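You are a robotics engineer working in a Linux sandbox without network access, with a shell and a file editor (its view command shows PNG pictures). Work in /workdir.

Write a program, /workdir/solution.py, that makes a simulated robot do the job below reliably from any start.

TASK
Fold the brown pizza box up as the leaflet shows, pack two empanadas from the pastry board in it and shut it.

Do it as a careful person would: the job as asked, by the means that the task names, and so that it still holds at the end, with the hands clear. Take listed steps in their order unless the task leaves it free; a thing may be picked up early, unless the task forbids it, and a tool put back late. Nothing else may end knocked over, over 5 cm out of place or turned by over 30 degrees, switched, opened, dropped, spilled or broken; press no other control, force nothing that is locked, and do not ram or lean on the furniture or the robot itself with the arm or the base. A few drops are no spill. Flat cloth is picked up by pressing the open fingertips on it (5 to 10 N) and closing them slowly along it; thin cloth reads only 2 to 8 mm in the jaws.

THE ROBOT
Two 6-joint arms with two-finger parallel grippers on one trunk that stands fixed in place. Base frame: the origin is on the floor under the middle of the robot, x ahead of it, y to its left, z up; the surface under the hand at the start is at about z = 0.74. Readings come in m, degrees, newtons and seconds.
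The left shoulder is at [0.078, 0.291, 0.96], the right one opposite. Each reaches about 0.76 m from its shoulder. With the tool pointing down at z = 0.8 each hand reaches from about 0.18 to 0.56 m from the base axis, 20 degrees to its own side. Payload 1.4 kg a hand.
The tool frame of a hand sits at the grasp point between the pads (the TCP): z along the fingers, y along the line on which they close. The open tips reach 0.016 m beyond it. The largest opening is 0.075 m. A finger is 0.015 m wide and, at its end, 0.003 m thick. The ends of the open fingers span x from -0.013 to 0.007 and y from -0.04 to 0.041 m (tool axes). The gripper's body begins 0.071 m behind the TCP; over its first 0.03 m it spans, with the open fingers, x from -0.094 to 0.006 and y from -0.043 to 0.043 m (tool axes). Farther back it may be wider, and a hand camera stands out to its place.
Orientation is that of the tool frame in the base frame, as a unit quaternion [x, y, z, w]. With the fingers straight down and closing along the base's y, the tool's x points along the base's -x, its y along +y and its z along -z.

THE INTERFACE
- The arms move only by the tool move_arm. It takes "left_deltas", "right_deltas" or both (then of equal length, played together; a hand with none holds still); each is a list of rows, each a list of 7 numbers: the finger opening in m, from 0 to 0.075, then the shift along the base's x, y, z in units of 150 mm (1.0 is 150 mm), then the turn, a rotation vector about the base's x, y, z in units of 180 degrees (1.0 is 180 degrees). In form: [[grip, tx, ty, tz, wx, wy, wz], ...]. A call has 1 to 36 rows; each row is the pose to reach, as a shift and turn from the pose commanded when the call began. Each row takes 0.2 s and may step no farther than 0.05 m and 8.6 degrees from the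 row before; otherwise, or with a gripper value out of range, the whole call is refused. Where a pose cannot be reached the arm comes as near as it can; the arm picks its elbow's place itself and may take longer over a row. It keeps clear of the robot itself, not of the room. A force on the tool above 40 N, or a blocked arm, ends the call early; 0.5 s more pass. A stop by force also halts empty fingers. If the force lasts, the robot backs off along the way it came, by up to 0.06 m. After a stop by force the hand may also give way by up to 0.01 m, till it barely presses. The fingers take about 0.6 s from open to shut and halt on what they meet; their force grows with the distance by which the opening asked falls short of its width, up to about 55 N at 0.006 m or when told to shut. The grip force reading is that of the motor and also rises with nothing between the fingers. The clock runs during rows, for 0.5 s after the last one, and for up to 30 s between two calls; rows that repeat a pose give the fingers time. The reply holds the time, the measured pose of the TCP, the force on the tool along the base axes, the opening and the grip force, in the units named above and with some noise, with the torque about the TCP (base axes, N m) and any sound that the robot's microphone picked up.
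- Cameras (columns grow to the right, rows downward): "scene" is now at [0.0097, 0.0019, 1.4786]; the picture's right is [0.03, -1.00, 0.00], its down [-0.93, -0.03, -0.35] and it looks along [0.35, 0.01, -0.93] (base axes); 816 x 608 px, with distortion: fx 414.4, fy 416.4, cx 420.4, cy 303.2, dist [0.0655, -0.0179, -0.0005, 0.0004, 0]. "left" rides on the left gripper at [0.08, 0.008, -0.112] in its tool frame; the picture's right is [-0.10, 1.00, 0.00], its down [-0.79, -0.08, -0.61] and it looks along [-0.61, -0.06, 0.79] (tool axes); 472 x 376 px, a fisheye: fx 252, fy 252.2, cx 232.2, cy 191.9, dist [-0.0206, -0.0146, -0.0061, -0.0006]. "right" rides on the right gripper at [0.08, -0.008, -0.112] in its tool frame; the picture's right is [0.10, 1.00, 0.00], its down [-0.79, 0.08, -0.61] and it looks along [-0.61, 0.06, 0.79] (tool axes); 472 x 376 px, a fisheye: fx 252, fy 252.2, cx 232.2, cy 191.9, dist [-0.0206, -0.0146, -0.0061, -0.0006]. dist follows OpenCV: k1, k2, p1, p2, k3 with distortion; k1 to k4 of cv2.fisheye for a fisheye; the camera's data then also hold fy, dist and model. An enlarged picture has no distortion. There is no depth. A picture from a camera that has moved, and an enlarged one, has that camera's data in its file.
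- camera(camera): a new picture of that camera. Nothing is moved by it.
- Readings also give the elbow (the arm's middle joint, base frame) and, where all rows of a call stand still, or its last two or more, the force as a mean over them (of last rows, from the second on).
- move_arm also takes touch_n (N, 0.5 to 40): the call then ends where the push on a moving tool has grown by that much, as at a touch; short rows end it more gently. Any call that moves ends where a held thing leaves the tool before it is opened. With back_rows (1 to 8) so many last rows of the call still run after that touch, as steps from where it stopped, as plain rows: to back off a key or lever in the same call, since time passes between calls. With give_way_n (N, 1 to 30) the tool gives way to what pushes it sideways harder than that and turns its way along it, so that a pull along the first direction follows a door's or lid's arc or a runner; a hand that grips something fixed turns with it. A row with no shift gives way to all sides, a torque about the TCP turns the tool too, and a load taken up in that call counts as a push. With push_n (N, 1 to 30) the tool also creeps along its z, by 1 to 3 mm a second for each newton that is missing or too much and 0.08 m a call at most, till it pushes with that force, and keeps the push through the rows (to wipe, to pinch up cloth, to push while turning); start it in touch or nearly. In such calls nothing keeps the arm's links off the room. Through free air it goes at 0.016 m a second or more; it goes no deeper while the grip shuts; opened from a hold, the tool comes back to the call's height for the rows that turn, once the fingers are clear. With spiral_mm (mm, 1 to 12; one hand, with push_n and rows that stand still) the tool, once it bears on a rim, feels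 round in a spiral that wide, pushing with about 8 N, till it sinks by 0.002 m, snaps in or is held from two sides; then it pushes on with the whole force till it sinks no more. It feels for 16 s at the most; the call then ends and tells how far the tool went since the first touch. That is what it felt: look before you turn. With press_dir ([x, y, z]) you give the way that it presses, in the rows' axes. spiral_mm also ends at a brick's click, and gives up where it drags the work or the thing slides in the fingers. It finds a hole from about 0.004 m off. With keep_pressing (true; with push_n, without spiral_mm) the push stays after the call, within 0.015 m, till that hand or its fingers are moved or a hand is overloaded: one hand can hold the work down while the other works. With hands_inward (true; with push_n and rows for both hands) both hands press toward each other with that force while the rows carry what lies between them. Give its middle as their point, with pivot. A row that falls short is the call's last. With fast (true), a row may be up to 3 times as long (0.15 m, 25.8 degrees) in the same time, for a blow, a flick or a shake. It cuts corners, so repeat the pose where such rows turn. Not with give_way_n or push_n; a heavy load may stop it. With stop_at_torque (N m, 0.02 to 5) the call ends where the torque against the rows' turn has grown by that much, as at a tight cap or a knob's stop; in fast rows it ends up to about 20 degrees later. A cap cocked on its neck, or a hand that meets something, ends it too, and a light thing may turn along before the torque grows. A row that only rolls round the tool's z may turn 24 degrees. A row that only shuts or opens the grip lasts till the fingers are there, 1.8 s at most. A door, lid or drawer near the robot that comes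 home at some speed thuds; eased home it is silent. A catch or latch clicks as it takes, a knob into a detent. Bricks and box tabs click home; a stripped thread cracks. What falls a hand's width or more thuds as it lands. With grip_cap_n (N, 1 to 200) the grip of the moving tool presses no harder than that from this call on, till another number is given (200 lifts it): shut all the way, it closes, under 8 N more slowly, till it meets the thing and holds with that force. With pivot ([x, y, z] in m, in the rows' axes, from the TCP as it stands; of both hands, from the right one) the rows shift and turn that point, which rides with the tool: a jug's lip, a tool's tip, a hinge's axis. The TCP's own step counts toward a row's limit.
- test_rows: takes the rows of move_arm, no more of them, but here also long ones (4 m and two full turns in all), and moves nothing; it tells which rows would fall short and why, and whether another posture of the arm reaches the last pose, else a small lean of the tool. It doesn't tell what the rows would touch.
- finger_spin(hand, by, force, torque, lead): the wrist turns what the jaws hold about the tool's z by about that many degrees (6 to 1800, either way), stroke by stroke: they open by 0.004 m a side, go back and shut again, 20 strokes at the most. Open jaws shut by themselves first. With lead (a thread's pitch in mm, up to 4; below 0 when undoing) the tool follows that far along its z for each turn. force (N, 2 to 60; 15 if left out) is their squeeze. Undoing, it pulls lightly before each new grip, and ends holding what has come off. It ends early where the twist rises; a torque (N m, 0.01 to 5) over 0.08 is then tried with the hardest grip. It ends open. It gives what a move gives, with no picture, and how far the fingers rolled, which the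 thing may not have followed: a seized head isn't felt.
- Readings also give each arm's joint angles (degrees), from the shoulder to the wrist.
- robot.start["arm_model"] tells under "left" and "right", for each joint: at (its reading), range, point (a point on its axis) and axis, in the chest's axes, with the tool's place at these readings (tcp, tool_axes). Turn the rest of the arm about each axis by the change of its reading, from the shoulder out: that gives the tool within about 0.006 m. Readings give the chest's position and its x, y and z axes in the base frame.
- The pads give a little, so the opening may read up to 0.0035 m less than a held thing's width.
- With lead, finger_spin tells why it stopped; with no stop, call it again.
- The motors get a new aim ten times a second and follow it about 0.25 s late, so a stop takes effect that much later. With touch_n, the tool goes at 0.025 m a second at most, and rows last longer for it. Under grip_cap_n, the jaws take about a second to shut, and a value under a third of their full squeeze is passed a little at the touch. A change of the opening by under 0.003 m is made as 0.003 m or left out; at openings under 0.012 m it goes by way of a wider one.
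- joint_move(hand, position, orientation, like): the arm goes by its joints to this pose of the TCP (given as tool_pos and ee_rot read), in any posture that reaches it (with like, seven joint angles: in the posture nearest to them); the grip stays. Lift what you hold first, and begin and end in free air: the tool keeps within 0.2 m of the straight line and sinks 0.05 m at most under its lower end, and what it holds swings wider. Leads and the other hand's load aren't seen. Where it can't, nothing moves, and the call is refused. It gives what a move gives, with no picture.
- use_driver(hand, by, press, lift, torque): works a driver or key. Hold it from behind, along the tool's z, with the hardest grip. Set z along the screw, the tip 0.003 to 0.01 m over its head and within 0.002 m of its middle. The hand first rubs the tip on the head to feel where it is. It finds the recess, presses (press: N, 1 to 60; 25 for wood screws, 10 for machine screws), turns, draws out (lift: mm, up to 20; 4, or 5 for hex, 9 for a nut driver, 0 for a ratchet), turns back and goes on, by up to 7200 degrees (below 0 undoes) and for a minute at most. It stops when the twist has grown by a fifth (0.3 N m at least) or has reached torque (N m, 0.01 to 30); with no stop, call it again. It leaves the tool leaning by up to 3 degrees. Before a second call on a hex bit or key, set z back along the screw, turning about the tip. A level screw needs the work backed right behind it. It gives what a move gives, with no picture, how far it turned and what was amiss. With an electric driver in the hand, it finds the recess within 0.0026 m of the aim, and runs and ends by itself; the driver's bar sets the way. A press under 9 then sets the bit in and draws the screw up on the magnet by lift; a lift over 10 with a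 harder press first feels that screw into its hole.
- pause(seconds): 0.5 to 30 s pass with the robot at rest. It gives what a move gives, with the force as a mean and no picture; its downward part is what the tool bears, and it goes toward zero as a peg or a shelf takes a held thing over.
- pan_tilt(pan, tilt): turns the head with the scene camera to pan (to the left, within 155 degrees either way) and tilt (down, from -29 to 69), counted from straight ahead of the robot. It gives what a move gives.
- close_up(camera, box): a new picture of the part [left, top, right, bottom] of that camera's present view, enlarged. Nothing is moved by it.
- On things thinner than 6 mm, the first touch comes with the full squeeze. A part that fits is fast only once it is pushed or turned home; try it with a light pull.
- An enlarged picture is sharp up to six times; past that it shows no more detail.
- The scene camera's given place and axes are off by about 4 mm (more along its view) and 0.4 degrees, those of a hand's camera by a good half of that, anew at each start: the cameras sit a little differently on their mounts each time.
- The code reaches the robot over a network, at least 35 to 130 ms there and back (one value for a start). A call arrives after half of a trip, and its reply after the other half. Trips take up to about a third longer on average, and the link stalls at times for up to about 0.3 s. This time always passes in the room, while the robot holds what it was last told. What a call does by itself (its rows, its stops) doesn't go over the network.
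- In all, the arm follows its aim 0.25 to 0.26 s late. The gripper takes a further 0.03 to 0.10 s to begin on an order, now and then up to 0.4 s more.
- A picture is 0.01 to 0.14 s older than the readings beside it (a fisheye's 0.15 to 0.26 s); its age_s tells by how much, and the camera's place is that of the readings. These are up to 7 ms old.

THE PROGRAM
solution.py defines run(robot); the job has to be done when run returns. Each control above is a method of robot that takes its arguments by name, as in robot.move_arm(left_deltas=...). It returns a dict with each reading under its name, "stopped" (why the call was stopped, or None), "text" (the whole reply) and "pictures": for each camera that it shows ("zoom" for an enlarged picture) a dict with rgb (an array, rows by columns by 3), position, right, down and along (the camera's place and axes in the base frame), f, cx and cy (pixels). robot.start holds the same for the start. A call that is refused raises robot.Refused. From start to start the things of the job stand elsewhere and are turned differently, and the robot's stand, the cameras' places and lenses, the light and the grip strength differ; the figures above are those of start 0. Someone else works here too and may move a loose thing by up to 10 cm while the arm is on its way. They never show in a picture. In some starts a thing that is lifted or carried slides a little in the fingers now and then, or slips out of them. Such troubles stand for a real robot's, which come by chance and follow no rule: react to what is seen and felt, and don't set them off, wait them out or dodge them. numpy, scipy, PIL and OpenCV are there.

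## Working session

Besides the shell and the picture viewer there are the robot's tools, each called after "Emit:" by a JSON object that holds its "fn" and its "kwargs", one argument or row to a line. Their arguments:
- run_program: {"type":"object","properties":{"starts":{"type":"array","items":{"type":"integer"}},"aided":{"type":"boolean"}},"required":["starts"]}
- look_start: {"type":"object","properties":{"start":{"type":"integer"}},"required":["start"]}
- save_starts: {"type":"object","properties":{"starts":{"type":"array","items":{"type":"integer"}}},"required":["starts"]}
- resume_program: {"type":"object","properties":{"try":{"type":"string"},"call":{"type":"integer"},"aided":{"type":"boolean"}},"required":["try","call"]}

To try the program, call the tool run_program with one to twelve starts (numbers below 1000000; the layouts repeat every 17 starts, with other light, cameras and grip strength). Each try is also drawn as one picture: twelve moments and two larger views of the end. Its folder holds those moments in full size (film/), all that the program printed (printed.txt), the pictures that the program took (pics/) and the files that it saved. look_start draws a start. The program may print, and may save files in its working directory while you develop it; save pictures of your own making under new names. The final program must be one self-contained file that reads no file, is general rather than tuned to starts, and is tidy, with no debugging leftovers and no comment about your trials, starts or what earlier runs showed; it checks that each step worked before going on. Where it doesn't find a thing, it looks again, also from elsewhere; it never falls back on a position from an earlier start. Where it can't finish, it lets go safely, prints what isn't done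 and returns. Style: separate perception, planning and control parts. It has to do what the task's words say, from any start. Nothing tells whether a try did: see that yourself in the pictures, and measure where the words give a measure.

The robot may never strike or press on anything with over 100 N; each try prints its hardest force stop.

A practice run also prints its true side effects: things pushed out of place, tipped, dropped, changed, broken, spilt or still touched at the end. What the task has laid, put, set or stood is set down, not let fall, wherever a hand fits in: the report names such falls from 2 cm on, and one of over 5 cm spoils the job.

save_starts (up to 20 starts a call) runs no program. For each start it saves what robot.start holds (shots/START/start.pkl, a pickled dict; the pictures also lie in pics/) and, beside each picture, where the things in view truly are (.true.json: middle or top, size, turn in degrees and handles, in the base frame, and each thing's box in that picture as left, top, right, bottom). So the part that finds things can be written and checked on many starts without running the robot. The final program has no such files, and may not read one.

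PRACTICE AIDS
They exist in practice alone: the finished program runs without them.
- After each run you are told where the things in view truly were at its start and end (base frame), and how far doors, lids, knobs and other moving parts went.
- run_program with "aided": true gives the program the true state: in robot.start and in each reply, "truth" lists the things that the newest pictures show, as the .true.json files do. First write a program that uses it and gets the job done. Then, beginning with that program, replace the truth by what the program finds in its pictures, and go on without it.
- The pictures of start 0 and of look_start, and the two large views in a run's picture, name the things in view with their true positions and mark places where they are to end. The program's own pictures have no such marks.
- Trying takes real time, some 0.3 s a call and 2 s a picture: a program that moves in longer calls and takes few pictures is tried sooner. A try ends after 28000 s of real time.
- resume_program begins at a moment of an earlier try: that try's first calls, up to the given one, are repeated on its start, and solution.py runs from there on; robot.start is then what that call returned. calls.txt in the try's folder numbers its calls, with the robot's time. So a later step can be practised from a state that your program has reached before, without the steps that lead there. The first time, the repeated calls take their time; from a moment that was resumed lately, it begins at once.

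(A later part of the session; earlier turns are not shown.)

```bash
cd /workdir && ls runs/110_start153/ && wc runs/110_start153/log.txt && head -c 9000 runs/110_start153/log.txt
```

```text
calls.txt
ck_146.pkl
ck_168.pkl
ck_188.pkl
ck_237.pkl
ck_255.pkl
ck_275.pkl
ck_312.pkl
ck_349.pkl
ck_386.pkl
ck_423.pkl
ck_460.pkl
ck_497.pkl
ck_534.pkl
film
film.png
log.txt
pics
printed.txt
solution.py
views
  224  3845 20001 runs/110_start153/log.txt
7 6s blank [264.6 142.1 -38.5] ((0.9932949656366988), (0.7687101544427605)) 218 [-4.8  2.7 -0.5]
7 6s edges ((116.06573050734744), (571.5988685300831))
8 6s LOOK [264.1 142.1 -38.7]  err[3.1 1.1 0.3]
9 6s empanadas [(([ 375. , -180.5]), (754.0), 226), (([ 301.5, -122. ]), (754.0), 248)] TRUE [(([ 296., -126.,  769.]), 59), (([ 372., -180.,  769.]), 47)]
9 6s relocation (Drag(left, 135, [ 0. 15.]), Drag(right, 270, [ 15. -15.])) [355. 210.  15.] spare 1 serves 7 of 21
9 6s cpu 46.3
14 45s LOOK [265.  142.2 -38.8]  err[4.  1.2 0.2]
18 51s    drag [355. 210.  15.] [368.3 209.8  23.8] 0 -11 |332,183,-4 [ -0.1 159.4] [ -1.8 -35.4]
27 63s lost ((0.9832208769495944), (1.0)) [-20.8 -25.5 -18.4]
29 63s LOOK [334.3 184.5  -3.5]  err[3.3 1.5 0.5]
30 63s empanadas [(([ 375. , -180.5]), (754.0), 226), (([ 301.5, -123. ]), (754.0), 248)] TRUE [(([ 296., -126.,  769.]), 59), (([ 372., -180.,  769.]), 47)]
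30 63s relocation (Drag(left, 90, [ 0. 15.]), Drag(right, 270, [  0. -15.])) [355. 210.  15.] spare 1 serves 7 of 21
30 63s cpu 57.1
35 102s LOOK [334.5 184.5  -3.4]  err[3.5 1.5 0.6]
39 106s    drag [355. 210.  15.] [362.6 216.4  21.1] 2 -12 |352,202,13 [ -2.1 169.7] [  -3.2 -150.2]
48 118s LOOK [354.8 203.8  13.6]  err[2.8 1.8 0.6]
49 118s empanadas [(([ 375.5, -180.5]), (754.0), 226), (([ 301.5, -123. ]), (754.0), 248)] TRUE [(([ 296., -126.,  769.]), 59), (([ 372., -180.,  769.]), 47)]
54 124s sighting left 94 [0.7 2.1 2.6] [7.4 3.4 1.1]
59 127s sighting left 154 [0.  2.8 2.5] [6.1 4.  4.3]
62 130s sighting left 121 [1.  3.  2.8] [5.9 2.  5.4]
67 134s sighting left 127 [1.2 2.2 3.2] [14.9  1.   2.2]
70 136s sighting left 136 [-0.2  2.8  2.7] [10.4 -1.9  0.7]
73 139s sighting left 261 [-0.5  2.4  2.8] [12.1 -8.3  6.5]
76 143s sighting left 149 [-0.9  2.2  2.6] [15.9 -0.6  5.5]
79 148s LOOK [354.8 204.   13.6]  err[2.8 2.  0.6]
79 148s left offsets [ 0.7 -1.4  1.1  2.5 -0.2  2.1] mount [ 0.6  0.2 -2.7] foot [21.9 -1.2 -5.3] misfits [1.3 2.2 2.1 2.4 2.6 2.3 2.3] []
82 151s GLANCE LEFT [357.8 201.8  12.8]  err[ 5.8 -0.2 -0.2]
84 153s    Hold l tip [-60.1  58.7   0.5] goal [-60  60   3] F [ 0  0 -6] R4 o0  |352,202,13
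84 153s left offsets [ 0.6 -1.2  1.2  2.3 -0.2  2.1] mount [ 0.8  0.3 -0.9] foot [21.5 -0.9 -2.5] misfits [1.4 2.4 2.2 2.3 2.9 2.3 2.2] [0.2]
89 158s GLANCE LEFT [355.1 204.3  13.8]  err[3.1 2.3 0.8]
91 160s    Hold l tip [89.4 -0.8  0.1] goal [90  0  3] F [ 0  0 -6] R7 o0  |352,202,13
91 160s left offsets [ 0.6 -1.7  0.6  3.4 -0.2  2.2] mount [1.  0.5 0.6] foot [21.2 -0.5 -5.6] misfits [1.3 1.7 2.6 2.7 3.1 2.7 1.9] [-0.1  0.4]
100 172s sighting right 176 [ 4.5 -5.9  4. ] [-10.7  25.9   5.7]
105 175s sighting right 151 [ 3.6 -7.3  2.3] [-3.9 20.9 12.9]
110 179s sighting right 133 [ 4.6 -7.5  1.6] [-4.8 21.6 11.1]
115 183s sighting right 212 [ 4.6 -5.8  2.5] [-10.   19.2  -3.3]
120 187s sighting right 234 [ 3.4 -8.5  3.6] [ -3.1   8.  -11.6]
125 191s sighting right 95 [ 3.5 -7.8  2.9] [-15.2  11.    7.9]
130 201s LOOK [354.7 204.   13.7]  err[2.7 2.  0.7]
130 201s right offsets [ 0.9  0.2 -0.6 -7.2 -2.7  3.1] mount [-1.5  1.1 -4.1] foot [-18.1   1.    0.7] misfits [1.9 1.8 1.2 2.2 1.5 3.9] []
133 206s GLANCE RIGHT [353.  204.2  13.5]  err[1.  2.2 0.5]
135 208s    Hold r tip [-64.5 -60.9  -1.4] goal [-60 -60   3] F [ 0  0 -6] R9 o0  |352,202,13
135 208s right offsets [ 0.8  0.8 -1.9 -6.4 -2.7  3.1] mount [-0.6  1.1 -0.4] foot [-19.9  -0.8   3.8] misfits [2.3 1.8 1.4 2.5 2.5 4. ] [0.5]
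140 213s GLANCE RIGHT [354.8 200.6  12.2]  err[ 2.8 -1.4 -0.8]
142 215s    Hold r tip [ 50.6 -24.6   2.3] goal [ 50 -20   3] F [ 0  0 -6] R12 o0  |352,202,13
142 215s right offsets [ 0.8  0.7 -1.8 -6.5 -2.7  3.1] mount [-0.5  1.1 -0.2] foot [-20.1  -0.8   4.1] misfits [2.3 1.9 1.4 2.5 2.6 3.9] [0.3 0.2]
146 223s STEP raise the far side box [354.7 204.   13.7]  TRUE  |352,202,13
146 223s strokes (FirstLift(left, 90, [0. 0.]),)
149 226s GLANCE LEFT [358.  200.2  13.2]  err[ 6.  -1.8  0.2]
151 228s    FirstLift l tip [91.9 -1.5  8. ] goal [93  0  8] F [0 0 0] R8 o75  |352,202,13
157 232s    FirstLift l tip [97.   0.8  0.9] goal [99  0  1] F [  0   0 -12] R16 o64  |355,202,14
159 240s    FirstLift l tip [99.5 -2.   3.2] goal [97  0  2] F [  0   0 -26] R22 o60 FS=2 |356,202,14
161 242s    FirstLift l tip [88.8 -2.9 13.3] goal [96  0 15] F [  0   0 -23] R20 o44 FS=5 |354,202,13
163 245s    FirstLift l tip [107.3  -0.6  67.8] goal [107   0  70] F [0 0 0] R7 o75  |354,202,13
168 250s LOOK [357.2 203.8  13.8] FS:3/5 FFE:0/? FBE:0/0 err[3.2 1.8 0.8]
168 250s STEP raise the far side box [357.2 203.8  13.8] FS=3 TRUE FS=5 |354,202,13
168 250s strokes (FirstLift(left, 90, [0. 0.]),)
171 254s GLANCE LEFT [360.7 203.8  13.4]  err[6.7 1.8 0.4]
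173 255s    FirstLift l tip [92.2  0.9 10.3] goal [93  0 11] F [0 0 0] R7 o75  |354,202,13
179 259s    FirstLift l tip [95.8 -1.7  0.5] goal [99  0  1] F [  0   0 -12] R16 o64  |358,202,14
181 267s    FirstLift l tip [98.1 -5.1  3.4] goal [96  0  2] F [  0   0 -26] R23 o60 FS=8 |358,202,14
183 269s    FirstLift l tip [87.1 -7.3 11.7] goal [94  0 15] F [  0   0 -23] R18 o31 FS=6 |356,202,13
185 272s    FirstLift l tip [103.7   0.5  68.8] goal [106   0  70] F [0 0 0] R8 o75  |356,202,13
188 275s LOOK [359.2 203.5  13.7] FS:3/? FFE:0/? FBE:0/0 err[3.2 1.5 0.7]
188 275s STEP raise the far side box [359.2 203.5  13.7] FS=3 TRUE FS=6 |356,202,13
188 275s strokes (Sweep(left, 90, [ 6. 15.]), Hold(right, 320, [-20. -25.]))
191 282s GLANCE RIGHT [361.7 205.5  13.3]  err[5.7 3.5 0.3]
193 285s    Hold r tip [  2.8 -18.8   6. ] goal [  0 -15   3] F [  0   0 -22] R26 o0  |356,202,13
196 288s GLANCE LEFT [362.9 203.7  13.4]  err[6.9 1.7 0.4]
198 290s    Sweep l tip [139.6   9.1   8.8] goal [139  10   9] F [0 0 0] R3 o0  |356,202,13
202 293s    Sweep l tip [124.1   8.3   2. ] goal [128  10   0] F [-6  0  0] R13 o0  |356,202,13
204 294s    Sweep l tip [120.9   8.2  14.9] goal [121  10  18] F [-7  0 -1] R16 o0 FS=23 |356,202,13
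206 296s    Sweep l tip [115.    8.2  25.1] goal [108  10  31] F [-4  0 -2] R14 o0 FS=39 |356,202,13
208 297s    Sweep l tip [109.3   8.4  30.8] goal [100  10  35] F [-3  0 -1] R13 o0 FS=49 |356,202,13
210 298s    Sweep l tip [97.3  8.2 37.8] goal [89 10 33] F [-4  0  1] R11 o0 FS=68 |356,202,13
212 300s    Sweep l tip [82.   8.5 40.9] goal [79 10 33] F [-4  0  0] R10 o0 FS=89 |356,202,13
214 301s    Sweep l tip [60.7  9.1 30.9] goal [69 10 30] F [-4  0 -2] R10 o0 FS=126 |356,202,13
216 303s    Sweep l tip [56.1  8.9 27. ] goal [59 10 23] F [-3  0 -3] R9 o0 FBE=-2 FFE=-2 FS=135 |356,202,13
218 304s    Sweep l tip [55.2  8.  25.3] goal [53 10 18] F [-4  0 -8] R12 o0 FBE=-9 FFE=-9 FS=139 |356,202,13
220 305s    Sweep l tip [53.5  7.9 23.3] goal [53 10 18] F [ -6   0 -11] R14 o0 FBE=-19 FFE=-19 FS=143 |356,202,13
222 306s    Sweep l tip [54.   7.1 23. ] goal [53 10 18] F [ -7   0 -14] R12 o0 FBE=-24 FFE=-24 FS=145 |356,202,13
224 308s    Sweep l tip [52.4  7.5 21.5] goal [53 10 18] F [ -7   0 -17] R14 o0 FBE=-28 FFE=-28 FS=147 |356,202,13
226 309s    Sweep l tip [51.3  7.7 20.1] goal [53 10 18] F [ -7   0 -20] R16 o0 FBE=-35 FFE=-35 FS=149 |356,202,13
228 311s    Sweep l tip [92.8  9.5 31.2] goal [95 10 31] F [0 0 0] R7 o0 FBE=-19 FFE=-19 FS=86 |356,202,13
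237 326s LOOK [359.4 204.   13.8] FS:87/86 FFE:-18/? FBE:-18/-19 err[2.4 2.  0.8]
237 326s STEP raise the near side box [359.4 204.   13.8] FBE=-18 FFE=-18 FS=87 TRUE FBE=-19 FFE=-19 FS=86 |357,202,13
237 326s strokes (FirstLift(left, 90, [-0. -8.]),)
240 330s GLANCE LEFT [359.7 201.   12.8]  err[ 2.7 -1.  -0.2]
242 332s    FirstLift l tip [-93.1  -2.6  11. ] goal [-93   0   8] F [0 0 0] R3 o75  |357,202,13
246 336s    FirstLift l tip [-93.9  -2.4   3.5] goal [-99   0   1] F [  0   0 -12] R12 o63  |355,202,13
248 343s    FirstLift l tip [-94.1  -3.7   2.6] goal [-94   0   2] F [  0   0 -27] R30 o62 NS=2 |355,202,13
250 345s    FirstLift l tip [-79.2  -2.5   8.9] goal [-90   0  16] F [  0   0 -24] R25 o27  |354,201,13
252 348s    FirstLift l tip [-99.7  -0.9  69. ] goal [-101    0   70] F [0 0 0] R5 o75  |353,200,13
255 352s LOOK [356.  202.2  13.4] NS:3/0 NFE:-1/? NBE:0/0 err[3.  2.2 0.4]
255 352s STEP raise the near side box [356.  202.2  13.4] FBE=-18 FFE=-18 FS=87 NFE=-1 NS=3 TRUE FBE=-19 FFE=-19 FS=86 |353,200,13
255 352s strokes (FirstLift(left, 90, [-0. -8.]),)
258 356s GLANCE LEFT [356.3 199.   12.4]  err[ 3.3 -1.  -0.6]
260 358s    FirstLift l tip [-92.8 -21.3  10.9] goal [-93 -20  11] F [0 0 0] R3 o75  |353,200,13
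266 362s    FirstLift l tip [-93.8 -22.3   4.2] goal [-99 -20   1] F [  0   0 -12] R13 o64  |351,200,13
268 370s    FirstLift l tip [-93.9 -24.    3. ] goal [-94 -20   2] F [  0   0 -27] R30 o63 NS=2 |351,200,13
270 371s    FirstLift l tip [-81.6 -22.3  11.3] goal [-89 -20  16] F [  0   0 -24] R26 o37  |351,199,13
272 374s    FirstLift l tip [-100.4  -21.2   69.8] goal [-100  -20   70] F [0 0 0] R5 o75  |350,199,13
275 378s LOOK [353.  200.7  13. ] NS:4/0 NFE:-0/? NBE:0/0 err[3.  1.7 0. ]
275 378s STEP raise the near side box [353.  200.7  13. ] FBE=-18
```

```bash
cd /workdir && wc src/*.py && grep -n "^class \|^def " src/e_strokes.py src/g_job.py src/f_planning.py
```

```text
   204    907   7530 src/a_base.py
   467   3110  25179 src/b_perception.py
   150    977   7826 src/c_kinematics.py
   308   1654  14749 src/d_control.py
   136    754   7027 src/d_eyes.py
   816   4752  39299 src/e_strokes.py
   191   1286  10996 src/f_planning.py
   560   2956  26060 src/g_job.py
  2832  16396 138666 total
src/e_strokes.py:7:def leaning(lean):
src/e_strokes.py:12:class Stroke:
src/e_strokes.py:69:class Peer(Stroke):
src/e_strokes.py:76:class Hold(Stroke):
src/e_strokes.py:92:class Drag(Stroke):
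src/e_strokes.py:146:class Tow(Stroke):
src/e_strokes.py:164:class FlapStroke(Stroke):
src/e_strokes.py:187:class Pinch(FlapStroke):
src/e_strokes.py:217:class FirstLift(Pinch):
src/e_strokes.py:251:class Curl(Pinch):
src/e_strokes.py:308:class Sweep(FlapStroke):
src/e_strokes.py:386:class EarFold(Stroke):
src/e_strokes.py:419:class Straighten(FlapStroke):
src/e_strokes.py:435:class FrontWall(Stroke):
src/e_strokes.py:573:class RaiseLid(Stroke):
src/e_strokes.py:602:class SetWing(RaiseLid):
src/e_strokes.py:616:class Carrying(Stroke):
src/e_strokes.py:627:class Place(Carrying):
src/e_strokes.py:647:class Fetch(Carrying):
src/e_strokes.py:697:class Rake(Fetch):
src/e_strokes.py:716:class LidPush(Stroke):
src/e_strokes.py:772:class Tuck(Stroke):
src/g_job.py:7:class Step:
src/g_job.py:52:def pinches(kind, box, panel, asides, hands=HANDS, leans=(0, 10, -8, 20)):
src/g_job.py:60:class RaiseSide(Step):
src/g_job.py:88:class FoldEar(Step):
src/g_job.py:110:class StraightenSide(Step):
src/g_job.py:128:class CloseFront(Step):
src/g_job.py:157:class BendFlap(Step):
src/g_job.py:190:class CreaseBackWall(Step):
src/g_job.py:205:class Pack(Step):
src/g_job.py:290:class ShutLid(Step):
src/g_job.py:330:def make_steps():
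src/g_job.py:338:class Job:
src/g_job.py:553:def run(robot):
src/f_planning.py:7:def stances(cameras, leans_u, leans_v):
src/f_planning.py:13:def level_stances(cameras, leans):
src/f_planning.py:19:def holders(hand, box, spots, force):
src/f_planning.py:26:class Planner:
```

```bash
cd /workdir && tail -c 11100 runs/110_start153/log.txt | cut -c1-150 | head -70
```

```text
NFE:-0/? NBE:0/0 err[3.  1.7 0. ]
275 378s STEP raise the near side box [353.  200.7  13. ] FBE=-18 FFE=-18 FS=87 NFE=-0 NS=4 TRUE FBE=-19 FFE=-19 FS=86 |350,199,13
275 378s strokes (Sweep(right, 270, [  0. -30.]), Hold(left, 135, [15. 25.]))
278 382s GLANCE LEFT [354.3 197.6  12.6]  err[ 4.3 -1.4 -0.4]
280 384s    Hold l tip [-2.1 16.2  2. ] goal [ 0 15  3] F [  0   0 -22] R24 o0  |350,199,13
283 389s GLANCE RIGHT [353.  206.   12.5]  err[ 3.   7.  -0.5]
285 391s    Sweep r tip [-135.4   -8.5   12.4] goal [-139  -10    9] F [0 0 0] R3 o0  |350,199,13
289 394s    Sweep r tip [-126.7  -11.     0.3] goal [-128  -10    0] F [6 0 0] R15 o0  |351,199,13
291 396s    Sweep r tip [-73.1 -10.6  36. ] goal [-121  -10   18] F [ 7  0 -1] R4 o0  |351,199,13
293 397s    Sweep r tip [-77.6 -14.7  30.5] goal [-108  -10   31] F [ 4  0 -2] R11 o0  |351,199,13
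295 398s    Sweep r tip [-76.9 -12.8  36. ] goal [-100  -10   35] F [ 3  0 -1] R11 o0  |351,199,13
297 400s    Sweep r tip [-40.3 -18.   24.9] goal [-64 -10  27] F [ 3  0 -2] R11 o0  |351,199,13
299 401s    Sweep r tip [-48.6 -18.2  17.2] goal [-59 -10  23] F [ 1  0 -1] R12 o0  |351,199,13
301 402s    Sweep r tip [-46.4 -22.4   3.1] goal [-53 -10  18] F [ 4  0 -8] R14 o0  |351,199,13
303 405s    Sweep r tip [-95.7 -10.3  31. ] goal [-95 -10  31] F [0 0 0] R10 o0  |351,199,13
312 418s LOOK [353. 201.  13.] NS:4/1 NFE:-0/? NBE:-0/0 err[3. 2. 0.]
312 418s STEP raise the near side box [353. 201.  13.] FBE=-18 FFE=-18 FS=87 NBE=-0 NFE=-0 NS=4 TRUE FBE=-19 FFE=-19 FS=86 NS=1 |350,199,13
312 418s strokes (Sweep(right, 270, [ -6. -30.]), Hold(left, 135, [ 0. 25.]))
315 421s GLANCE LEFT [355. 198.  13.]  err[ 5. -1.  0.]
317 424s    Hold l tip [ 0.5 16.6  2.9] goal [ 0 15  3] F [  0   0 -22] R25 o0  |350,199,13
320 428s GLANCE RIGHT [355.3 205.7  12.4]  err[ 5.3  6.7 -0.6]
322 430s    Sweep r tip [-141.6  -39.2    8.3] goal [-139  -40    9] F [0 0 0] R3 o0  |350,199,13
326 433s    Sweep r tip [-127.6  -41.6    1.1] goal [-128  -40    0] F [6 0 0] R13 o0  |351,199,13
328 435s    Sweep r tip [-77.9 -39.7  36.7] goal [-121  -40   18] F [ 7  0 -1] R3 o0 NS=1 |351,199,13
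330 436s    Sweep r tip [-80.6 -44.6  34. ] goal [-108  -40   31] F [ 4  0 -2] R10 o0  |351,199,13
332 438s    Sweep r tip [-78.5 -42.5  38.8] goal [-100  -40   35] F [ 3  0 -1] R10 o0  |351,199,13
334 439s    Sweep r tip [-43.6 -46.8  28.2] goal [-66 -40  28] F [ 3  0 -2] R10 o0  |351,199,13
336 441s    Sweep r tip [-52.9 -47.   18.5] goal [-59 -40  23] F [ 1  0 -1] R10 o0  |351,199,13
338 442s    Sweep r tip [-48.6 -55.3   3.3] goal [-53 -40  18] F [ 4  0 -8] R12 o0  |351,199,13
340 444s    Sweep r tip [-94.7 -41.   31.6] goal [-96 -40  31] F [0 0 0] R9 o0  |351,199,13
349 456s LOOK [353.3 200.8  13.2] NS:4/1 NFE:-2/? NBE:0/0 err[2.3 1.8 0.2]
349 456s STEP raise the near side box [353.3 200.8  13.2] FBE=-18 FFE=-18 FS=87 NFE=-2 NS=4 TRUE FBE=-19 FFE=-19 FS=86 NS=1 |351,199,13
349 456s strokes (Sweep(right, 270, [  0. -15.]), Hold(left, 180, [ 0. 25.]))
352 460s GLANCE LEFT [352.6 199.1  13. ]  err[ 1.6  0.1 -0. ]
354 462s    Hold l tip [ 1.6 40.6  2.3] goal [ 0 40  3] F [  0   0 -22] R25 o0  |351,199,13
357 467s GLANCE RIGHT [353.3 201.1  13.1]  err[2.3 2.1 0.1]
359 469s    Sweep r tip [-140.1  -38.     9.6] goal [-139  -40    9] F [0 0 0] R3 o0  |351,199,13
363 472s    Sweep r tip [-126.2  -40.5   -0.5] goal [-128  -40    0] F [6 0 0] R15 o0  |351,199,13
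365 474s    Sweep r tip [-77.7 -38.1  32.7] goal [-121  -40   18] F [ 7  0 -1] R4 o0  |351,199,13
367 475s    Sweep r tip [-78.  -38.5  33.5] goal [-108  -40   31] F [ 4  0 -2] R11 o0  |351,199,13
369 476s    Sweep r tip [-77.1 -40.5  35.9] goal [-100  -40   35] F [ 3  0 -1] R12 o0  |351,199,13
371 477s    Sweep r tip [-40.9 -41.9  25.7] goal [-64 -40  28] F [ 3  0 -2] R14 o0  |351,199,13
373 479s    Sweep r tip [-50.6 -44.1  18.7] goal [-59 -40  23] F [ 1  0 -1] R14 o0  |351,199,13
375 480s    Sweep r tip [-48.6 -49.7   2.2] goal [-53 -40  18] F [ 4  0 -8] R16 o0  |351,199,13
377 483s    Sweep r tip [-93.8 -41.6  32.3] goal [-95 -40  31] F [0 0 0] R12 o0  |351,199,13
386 495s LOOK [353.8 200.6  13.3] NS:3/0 NFE:-0/? NBE:0/0 err[2.8 1.6 0.3]
386 495s STEP raise the near side box [353.8 200.6  13.3] FBE=-18 FFE=-18 FS=87 NFE=-0 NS=3 TRUE FBE=-19 FFE=-19 FS=86 NS=0 |351,199,13
386 495s strokes (Sweep(right, 270, [ -6. -30.]), Hold(left, 135, [15. 10.]))
389 499s GLANCE LEFT [353.8 199.6  12.5]  err[ 2.8  0.6 -0.5]
391 501s    Hold l tip [ 1.8 14.4  1.7] goal [ 0 15  3] F [  0   0 -22] R26 o0  |351,199,13
394 506s GLANCE RIGHT [353.8 207.3  12.9]  err[ 2.8  8.3 -0.1]
396 508s    Sweep r tip [-140.   -46.3    5.7] goal [-139  -40    9] F [0 0 0] R5 o0  |351,199,13
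400 511s    Sweep r tip [-126.2  -40.7    1. ] goal [-128  -40    0] F [6 0 0] R12 o0  |351,199,13
402 512s    Sweep r tip [-76.4 -39.9  38.4] goal [-121  -40   18] F [ 7  0 -1] R3 o0  |351,199,13
404 514s    Sweep r tip [-81.5 -43.5  36.2] goal [-108  -40   31] F [ 4  0 -2] R9 o0  |351,199,13
406 515s    Sweep r tip [-79.  -42.6  39.3] goal [-100  -40   35] F [ 3  0 -1] R10 o0  |351,199,13
408 516s    Sweep r tip [-43.4 -46.1  29.1] goal [-66 -40  29] F [ 3  0 -2] R9 o0  |351,199,13
410 518s    Sweep r tip [-51.8 -46.1  18.8] goal [-59 -40  23] F [ 1  0 -1] R8 o0  |351,199,13
412 519s    Sweep r tip [-50.5 -53.5   3.2] goal [-53 -40  18] F [ 4  0 -8] R13 o0  |351,199,13
414 522s    Sweep r tip [-93.6 -39.1  33. ] goal [-95 -40  31] F [0 0 0] R10 o0  |351,199,13
423 534s LOOK [353.8 200.3  13.3] NS:4/1 NFE:-1/? NBE:-0/0 err[2.8 1.3 0.3]
423 534s STEP raise the near side box [353.8 200.3  13.3] FBE=-18 FFE=-18 FS=87 NBE=-0 NFE=-1 NS=4 TRUE FBE=-19 FFE=-19 FS=86 NS=1 |351,199,13
423 534s strokes (Sweep(right, 270, [  0. -30.]), Hold(left, 135, [ 0. 10.]))
426 538s GLANCE LEFT [355.4 198.5  13.2]  err[ 4.4 -0.5  0.2]
428 540s    Hold l tip [21.1 37.7  1.9] goal [20 40  3] F [  0   0 -22] R25 o0  |351,199,13
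431 545s GLANCE RIGHT [353.8 209.3  12.9]  err[ 2.8 10.3 -0.1]
433 546s    Sweep r tip [-137.1  -38.7   10.4] goal [-139  -40    9] F [0 0 0] R6 o0  |351,199,13
437 550s    Sweep r tip [-126.9  -39.6    0.3] goal [-128  -40    0] F [6 0 0] R12 o0  |351,199,13
439 551s    Sweep r tip [-74.2 -39.3  35.9] goal [-121  -40   18] F [ 7  0 -1] R3 o0  |351,199,13
441 553s    Sweep r tip [-77.3 -42.1  33. ] goal [-108  -40   31] F [ 4  0 -2] R10 o0  |351,199,13
```

```bash
cd /workdir && sed -n 1,385p src/e_strokes.py
```

```text
# ---------------------------------------------------------------------------------------
# Control: the strokes of one hand
# ---------------------------------------------------------------------------------------

def leaning(lean):
    """The rotation that leans an upright thing's top toward (u, v) by so many degrees."""
    return from_rotvec(np.radians([-lean[1], lean[0], 0]))


class Stroke:
    """What one hand does, held with its camera at a bearing from u and its top leaning toward (u, v).

    `keys` are the poses by which the planner judges it; the hand is brought to `hover` before `run`.
    """

    touches = ()        # the panels that the fingers may meet above their tips
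    at_food = False
    clearance = 0.8     # from the other panels

    def __init__(self, hand, box, camera, lean, cost, **details):
        self.hand, self.box, self.camera, self.lean, self.cost = hand, box, camera, np.array(lean, float), cost
        self.__dict__.update(details)

    @property
    def stance(self):
        return type(self), self.hand, round(self.camera / 20), *np.round(self.lean / 8)

    def hover(self):
        return self.keys()[0]

    def axes(self, tilt=(0, 0)):
        return self.box.axes @ leaning(tilt) @ leaning(self.lean) @ turn(Z, self.camera - 180) @ DOWN

    def tip(self, axes, opening, finger):
        """From the TCP to the end of the finger that lies toward `finger` (u, v), or to between the two."""
        side = 0 if finger is None else np.sign(self.box.axes[:, :2] @ finger @ axes[:, 1])
        return axes @ (TIP + side * opening / 2 * Y)

    def at(self, place, opening=0.0, finger=None, force=(0, 0, 0), rows=0, tilt=(0, 0), grip=None, folds=None,
           torque=(0, 0, 0)):
        """The aim that has that fingertip at a place on the box and pushing with `force`."""
        axes = self.axes(tilt)
        tip, force = self.tip(axes, opening, finger), self.box.axes @ force
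        return Aim(self.box.point(place) - tip, axes, opening if grip is None else grip,
                   np.r_[force, cross(tip, force) + self.box.axes @ torque], rows, folds and self.box.folded(folds))

    def bearable(self, bot, wanted):
        """As much of that downward press as the hand, which already presses a little, can keep up."""
        arm = bot.arms[self.hand]
        return np.clip(LASTING_FORCE - arm.force - arm.aim.wrench[2], wanted - 6, wanted)

    def where(self, bot, finger=None):
        arm = bot.arms[self.hand]
        pose = arm.pose
        return self.box.local(pose.tcp + self.tip(pose.axes, arm.opening, finger))

    def go(self, bot, *aims, **options):
        kept = bot.move({self.hand: aims}, **options)
        note_move(bot, self)
        return kept

    def rise(self, bot, by, **options):
        arm = bot.arms[self.hand]
        self.go(bot, Aim(arm.aim.tcp + arm.headroom(by) * Z, arm.aim.axes, arm.aim.opening), **options)


class Peer(Stroke):
    """Holds the hand's camera over a place."""

    def keys(self):
        return [self.at(self.place, WIDEST)]


class Hold(Stroke):
    """Presses the box down at a spot with the shut fingers."""

    clearance = 4

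    def hover(self):
        return self.at((*self.spot, 80))

    def keys(self):
        return [self.at((*self.spot, CARD), force=(0, 0, -share * self.force), rows=rows)
                for share, rows in ((2 / 3, 2), (1, 1))]

    def run(self, bot):
        self.go(bot, self.at((*self.spot, 11)), self.at((*self.spot, CARD), rows=2), *self.keys())


class Drag(Stroke):
    """One of the two hands that slide the box through the places of `way` under their shut fingers."""

    SLIDING = 0.45      # the card's friction on the table
    level = CARD        # the card's height as this hand feels it

    def on(self, box, up=0, force=(0, 0, 0), rows=0):
        """The hand leans toward its shoulder as far as it must to reach."""
        reach = box.local(self.shoulder)[:2] - self.spot
        toward = reach / norm(reach)
        lean = self.lean + toward * max(0, (norm(reach) - 470) / 4.3 - self.lean @ toward)
        aim = Stroke(self.hand, box, self.camera, lean, 0).at((*self.spot, self.level + up), force=force @ box.axes, rows=rows)
        return replace(aim, box=box)

    def force(self, box, goal):
        """This hand's press, harder if it has the longer way, and its share of the friction under the two panels."""
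        spots = np.array([(*self.spot, 0), (*self.partner, 0)])
        feet = np.vstack([spots + 85 * X, spots - 85 * X])
        ways = goal.point(feet) - box.point(feet)
        lengths = np.linalg.norm(ways[:2] + ways[2:], axis=1) + 0.1
        presses = 6 + 8 * lengths / lengths.max()
        frictions = self.SLIDING / 2 * ways * (np.tile(presses, 2) / np.maximum(np.linalg.norm(ways, axis=1), 1))[:, None]
        torque = np.cross(box.point(feet) - box.point(spots.mean(0)), frictions).sum(0)
        apart = box.axes @ (spots[0] - spots[1])
        return frictions.sum(0) / 2 + cross(torque, apart) / norm(apart) ** 2 - presses[0] * Z

    def keys(self):
        way = [self.box, *self.way]
        return [self.on(self.box, 72), *(self.on(box, force=self.force(*leg)) for leg in zip(way, way[1:]) for box in leg),
                self.on(way[-1], 72)]

    def toward(self, box, goal):
        steps = [box.placed(*place) for place in np.linspace(box.place, goal.place, 2 + int(box.way_to(goal) / 14))]
        aims = [self.on(b, force=self.force(a, b), rows=1) for a, b in zip(steps, steps[1:])]
        return [self.on(box, force=self.force(*steps[:2]), rows=2), *aims]

    def felt_box(self, bot, partner):
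        (a, b), (felt_a, felt_b) = (self.spot, partner.spot), (self.where(bot)[:2], partner.where(bot)[:2])
        turned = np.angle(complex(*(felt_a - felt_b)) / complex(*(a - b)), deg=True)
        origin = (felt_a + felt_b) / 2 - turn(Z, turned)[:2, :2] @ (a + b) / 2
        return self.box.placed(*self.box.point((*origin, 0))[:2], self.box.yaw + turned)

    def run(self, bot, partner):
        both, box = (self, partner), self.box
        bot.move({drag.hand: [drag.on(box, 20), drag.on(box, rows=3), drag.on(box, force=-13 * Z, rows=3)] for drag in both})
        for drag in both:
            drag.spot, drag.level = drag.where(bot)[:2], drag.where(bot)[2]
        for goal in self.way:
            bot.move({drag.hand: drag.toward(box, goal) for drag in both})
            box, self.level, partner.level = self.felt_box(bot, partner), self.where(bot)[2], partner.where(bot)[2]
            note("   drag", goal.place, box.place, round(self.level), round(partner.level), _place(), self.spot, partner.spot)
        bot.move({drag.hand: [drag.on(box, force=-6 * Z, rows=3), drag.on(box, 1, rows=2), drag.on(box, 72)] for drag in both})


class Tow(Stroke):
    """Takes the box by the wall that stands at `spot` through the places of `way`."""

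    def on_wall(self, box, z, opening, rows=0):
        aim = Stroke(self.hand, box, self.camera, self.lean, 0).at((*self.spot, z), opening, rows=rows)
        return replace(aim, box=box)

    def keys(self):
        return [self.on_wall(self.box, 85, 30), *(self.on_wall(box, 24, 30) for box in (self.box, *self.way)),
                self.on_wall(self.way[-1], 85, 30)]

    def run(self, bot):
        self.go(bot, self.on_wall(self.box, 24, 30))
        self.go(bot, self.on_wall(self.box, 24, SHUT, 8), cap=12)
        self.go(bot, *(self.on_wall(box, 24, SHUT) for box in self.way), speed=80, spin=15)
        self.go(bot, self.on_wall(self.way[-1], 24, 30, 4), self.on_wall(self.way[-1], 85, 30), cap=NO_CAP)


class FlapStroke(Stroke):
    """A stroke across the crease of `panel`, `aside` from its middle; x counts outward from the crease."""

    def __init__(self, *stance, panel, aside):
        super().__init__(*stance)
        self.panel, self.touches = panel, (panel, "wall top") if panel == "inner wall" else (panel,)
        self.outward, self.length = PANELS[panel].outward[:2], PANELS[panel].length
        self.crease = PANELS[panel].hinge[:2] + aside * np.abs(self.outward[::-1])
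        self.slid = 0.0     # how much farther out the crease is felt than it was seen

    @property
    def angle(self):
        return max(self.box.angles[self.panel], 0)

    def across(self, x, z, force=(0, 0), **details):
        return self.at((*self.crease + self.outward * (x + self.slid), z),
                       force=(*self.outward * force[0], force[1]), **details)

    def felt(self, bot, finger=None):
        place = self.where(bot, finger)
        return (place[:2] - self.crease) @ self.outward - self.slid, place[2]


class Pinch(FlapStroke):
    """One finger presses the card `inset` behind the crease; the other one closes on the flap's edge."""

    def pressing(self, inset, z, roll, opening, rows=0, force=0, grip=None, share=0):
        """`share` is the part of the force that the outer finger bears."""
        return self.across(-inset, z, (0, -force), opening=opening, finger=-self.outward, rows=rows, grip=grip,
                           tilt=-roll * self.outward, torque=share * opening * cross(Z, (*self.outward, 0)))

    def underside(self, inset, angle, radius):
        """A point of the flap as seen from the pressing fingertip."""
        c, s = cos_sin(angle)
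        return np.array([inset + radius * c + CARD / 2 * s, radius * s - CARD / 2 * (c + 1)])

    def roll_for(self, inset, angle, overlap=0):
        """The roll at which the closing finger reaches `overlap` past the flap's edge."""
        x, z = self.underside(inset, angle, self.length)
        return np.degrees(atan2(z, x) - asin(min(1, overlap / np.hypot(x, z))))

    def opening_for(self, inset, angle, roll):
        c, s = cos_sin(roll)
        x, z = self.underside(inset, angle, np.linspace(0, self.length, 90))
        return max((x * c + z * s)[np.r_[(z * c > x * s)[:-1], True]])

    def take_bearings(self, bot, angle):
        """With the edge between the fingers: the true inset."""
        inset = bot.arms[self.hand].opening + 0.7 - self.underside(0, angle, self.length)[0]
        self.slid += inset + self.felt(bot, -self.outward)[0]
        return inset


class FirstLift(Pinch):
    """Takes a flat flap by its edge and rolls the hand, so that the flap stays a little off the table."""

    PRESS, SPAN = 27, 64

    def keys(self):
        inset = 69 - self.length
        return [self.pressing(inset, 70, 0, WIDEST), self.pressing(inset - 11, CARD, -3, WIDEST, force=self.PRESS),
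                self.pressing(inset - 11, CARD, 26, WIDEST, force=self.PRESS)]

    def run(self, bot):
        inset, span = 69 - self.length, self.SPAN
        self.go(bot, self.pressing(inset, 10 + self.length * cos_sin(self.angle)[1], -2.5, WIDEST))
        bot.settle(self.hand, 2)
        # Pressing lightly, the inner finger draws the card up to the outer one, which stands on the table.
        self.go(bot, self.pressing(inset, CARD, -2.5, WIDEST, 2), self.pressing(inset, CARD, -2.5, WIDEST, 3, 12, share=5),
                self.pressing(inset - WIDEST + span, CARD, -2.7, span, 3, 12, share=5))
        inset, press = self.take_bearings(bot, self.angle), self.bearable(bot, self.PRESS)
        self.go(bot, self.pressing(inset, CARD, -2.7, span, 4, press, share=5),
                self.pressing(inset, CARD, -2.7, span, 5, press, SHUT, 5), self.pressing(inset, CARD, -1, span, 2, press, SHUT),
                cap=8)
        if bot.arms[self.hand].opening < self.length + 5:
            raise Setback("the fingers missed the edge")
        inset, aims = self.take_bearings(bot, self.angle), []
        top = max(angle for angle in range(20, 51) if self.roll_for(inset, angle) <= 26)
        for angle in np.linspace(3, top, 6):
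            roll = self.roll_for(inset, angle)
            aims.append(self.pressing(inset, CARD, roll, self.opening_for(inset, angle, roll), 1, press - roll / 9, SHUT))
        self.go(bot, *aims, cap=0.85 * press)
        self.go(bot, self.pressing(inset, CARD, roll, WIDEST, 3, 16),
                self.pressing(inset, CARD, 0.6 * roll, WIDEST, 2, 10), self.pressing(inset, 9, 0.3 * roll, WIDEST, 2),
                self.pressing(inset, 70, 0, WIDEST), cap=NO_CAP)


class Curl(Pinch):
    """Bends a lifted flap further; a wing is then laid right over, so that it stays square."""

    PRESS = 26

    @property
    def inset(self):
        return min(42, 68 - self.underside(0, self.angle, self.length)[0])

    def keys(self):
        return [self.pressing(self.inset, 70, 0, WIDEST),
                *(self.pressing(self.inset, CARD, roll, WIDEST, force=self.PRESS) for roll in (-2, 25))]

    def run(self, bot):
        inset, edge = self.inset, self.underside(0, self.angle, self.length)[1]
        self.go(bot, self.pressing(inset, edge + 14, -2, WIDEST))
        bot.settle(self.hand)
        self.go(bot, *(self.pressing(inset, z, -2, WIDEST, rows, force)
                       for z, rows, force in ((8, 4, 0), (1, 2, 0), (1, 2, 2), (CARD, 2, 12))))
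        press = self.bearable(bot, self.PRESS)
        self.go(bot, self.pressing(inset, CARD, -2, WIDEST, 2, press))
        if self.angle < 60:
            self.go(bot, self.pressing(inset, CARD, -2, WIDEST, 1, press, 50),
                    self.pressing(inset, CARD, 0, 69, 7, press, 50), cap=5)
            inset = self.take_bearings(bot, self.angle + 6)
            top, aims = max(angle for angle in range(10, 97) if self.roll_for(inset, angle, edge + 1) < 25), []
            for angle in np.linspace(self.angle + 6, top, 7)[1:]:
                roll = self.roll_for(inset, angle, edge + 1)
                opening = self.opening_for(inset, angle, roll)
                aims.append(self.pressing(inset, CARD, roll, opening, 2, press, opening - 4))
            self.go(bot, *aims, cap=7)
            if top < 82 or self.panel == "flap":
                self.go(bot, self.pressing(inset, CARD, roll, 72, 3, press),
                        self.pressing(inset, CARD, 10, WIDEST, 2, press / 2), self.pressing(inset, 12, 0, WIDEST, 2),
                        self.pressing(inset, 75, 0, WIDEST), cap=NO_CAP)
                return
        else:
            self.go(bot, self.pressing(inset, CARD, 22, 62, 5, press))
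        self.lay_over(bot, inset, press)

    def lay_over(self, bot, inset, press):
        aims = []
        for angle in (110, 125, 140, 155, 176):
            x, z = self.underside(inset, angle, 21)
            roll = min(22, np.degrees(atan2(z, x)))
            opening = self.opening_for(inset, angle, roll)
            aims.append(self.pressing(inset, CARD, roll, opening, 3, press))
        self.go(bot, *aims, cap=10)
        aims = []
        for angle in (160, 135, 120, 105, 90, 72):      # let back gently, or it springs too far
            x, z = self.underside(0, angle, 25 if aims else 21)
            aims.append(self.across(x, z + CARD, opening=34 if aims else opening, finger=self.outward, rows=3,
                                    tilt=-5 * self.outward))
        self.go(bot, *aims)
        self.rise(bot, 55, cap=NO_CAP)


class Sweep(FlapStroke):
    """The shut fingers catch a lifted side, raise it and press it well over, so that it stays upright."""

    FLEX = 0.1      # the hand reads lower than it is by so many mm for each newton

    def __init__(self, *stance, **details):
        super().__init__(*stance, **details)
        self.touches += tuple(name for name in PANELS if PANELS[name].parent == self.panel)
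        self.radius, self.peak = 0.72 * self.length, 153 if self.angle > 70 else 149

    @staticmethod
    def push(angle, inward, onward):
        c, s = cos_sin(angle)
        return -inward * c - onward * s, -inward * s + onward * c

    def at_edge(self, angle, under, force, rows):
        c, s = cos_sin(angle)
        return self.across(self.length * c + 4, self.length * s - under, force, rows=rows)

    def on_arc(self, angle, force, rows=0):
        c, s = cos_sin(angle)
        return self.across(self.radius * c + 3 * s, 2 + self.radius * s - 2 * c, self.push(max(angle - 8, 78), 0, force),
                           rows=rows)

    def keys(self):
        return [self.across(self.length + 14, 75), self.across(self.length + 14, 2), self.at_edge(45, 11, (-8, -1), 0),
                self.on_arc(110, 6), self.on_arc(142, 6), self.across(-28, 18, (-7, -20)), self.across(16, 80)]

    def reached(self, bot, force=0):
        x, z = self.felt(bot)
        if x < 15 and np.hypot(x, z) > self.length + 6:
            raise Setback("the fingers slipped off the side")
        return np.degrees(acos(min(1, (x - 4) / self.length)) if x > 4 else atan2(z + self.FLEX * force - 3, x - 3))

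    def run(self, bot):
        self.catch_edge(bot)
        self.swing_over(bot)
        for force in (8, 11, 14, 17, 20):
            self.go(bot, self.across(-28.4, 18.3, (-min(0.55 * force, 7), -force), rows=3))
            if self.reached(bot, force) > self.peak:
                break
        r = self.radius
        self.go(bot, self.across(-0.7 * r, 0.8 * r, (0, -1), rows=2), self.across(-0.3 * r, r, rows=3),
                self.across(14, r, rows=3))

    def catch_edge(self, bot):
        x, z = self.length * np.array(cos_sin(self.angle))
        under = min(max(z, 6), 11)
        z = max(z - under, 0)
        self.go(bot, self.across(x + 14, z + 9))
        bot.settle(self.hand, 1)
        self.go(bot, self.across(x + 14, z, (0, -1.5), rows=3), self.across(x + 3, z, (-2.5, -1.5), rows=3),
                self.across(x + 3, z, (-6 if self.angle < 25 else -2.5, 0), rows=3))
        if self.angle < 25 and self.felt(bot)[0] < x - 16:
            raise Setback("the fingers slid over the edge")
        for angles in ((22, 34), (46, 58)):
            if angles[-1] > self.angle + 4:
                self.go(bot, *(self.at_edge(angle, under, self.push(angle, 6 * min(1, (85 - angle) / 45), 2.8), 2)
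                               for angle in angles if angle > self.angle + 4))
        for force in (3.3, 5, 6.5, 8) if self.angle < 66 else ():
            self.go(bot, self.at_edge(70, under, (-force, -1), 3))
            if self.reached(bot) > 52:
                break

    def swing_over(self, bot):
        force, goal = 3.9, None
        for _ in range(8):
            angle = self.reached(bot)
            if goal:    # what the hand still lags tells how much force was missing
                stiffness = 0.17 + 0.33 * cos_sin(angle)[0] ** 2
                force = np.clip(force + 0.6 * np.radians(goal - angle) * self.radius * stiffness, 1, 6.5)
            if angle > 124:
                return self.go(bot, *[self.on_arc(142, force + 1, 3)] * 2)
            goal = min(angle + 26, 134)
            self.go(bot, self.on_arc(goal, force, 3))
        raise Setback("the side does not go over")
```

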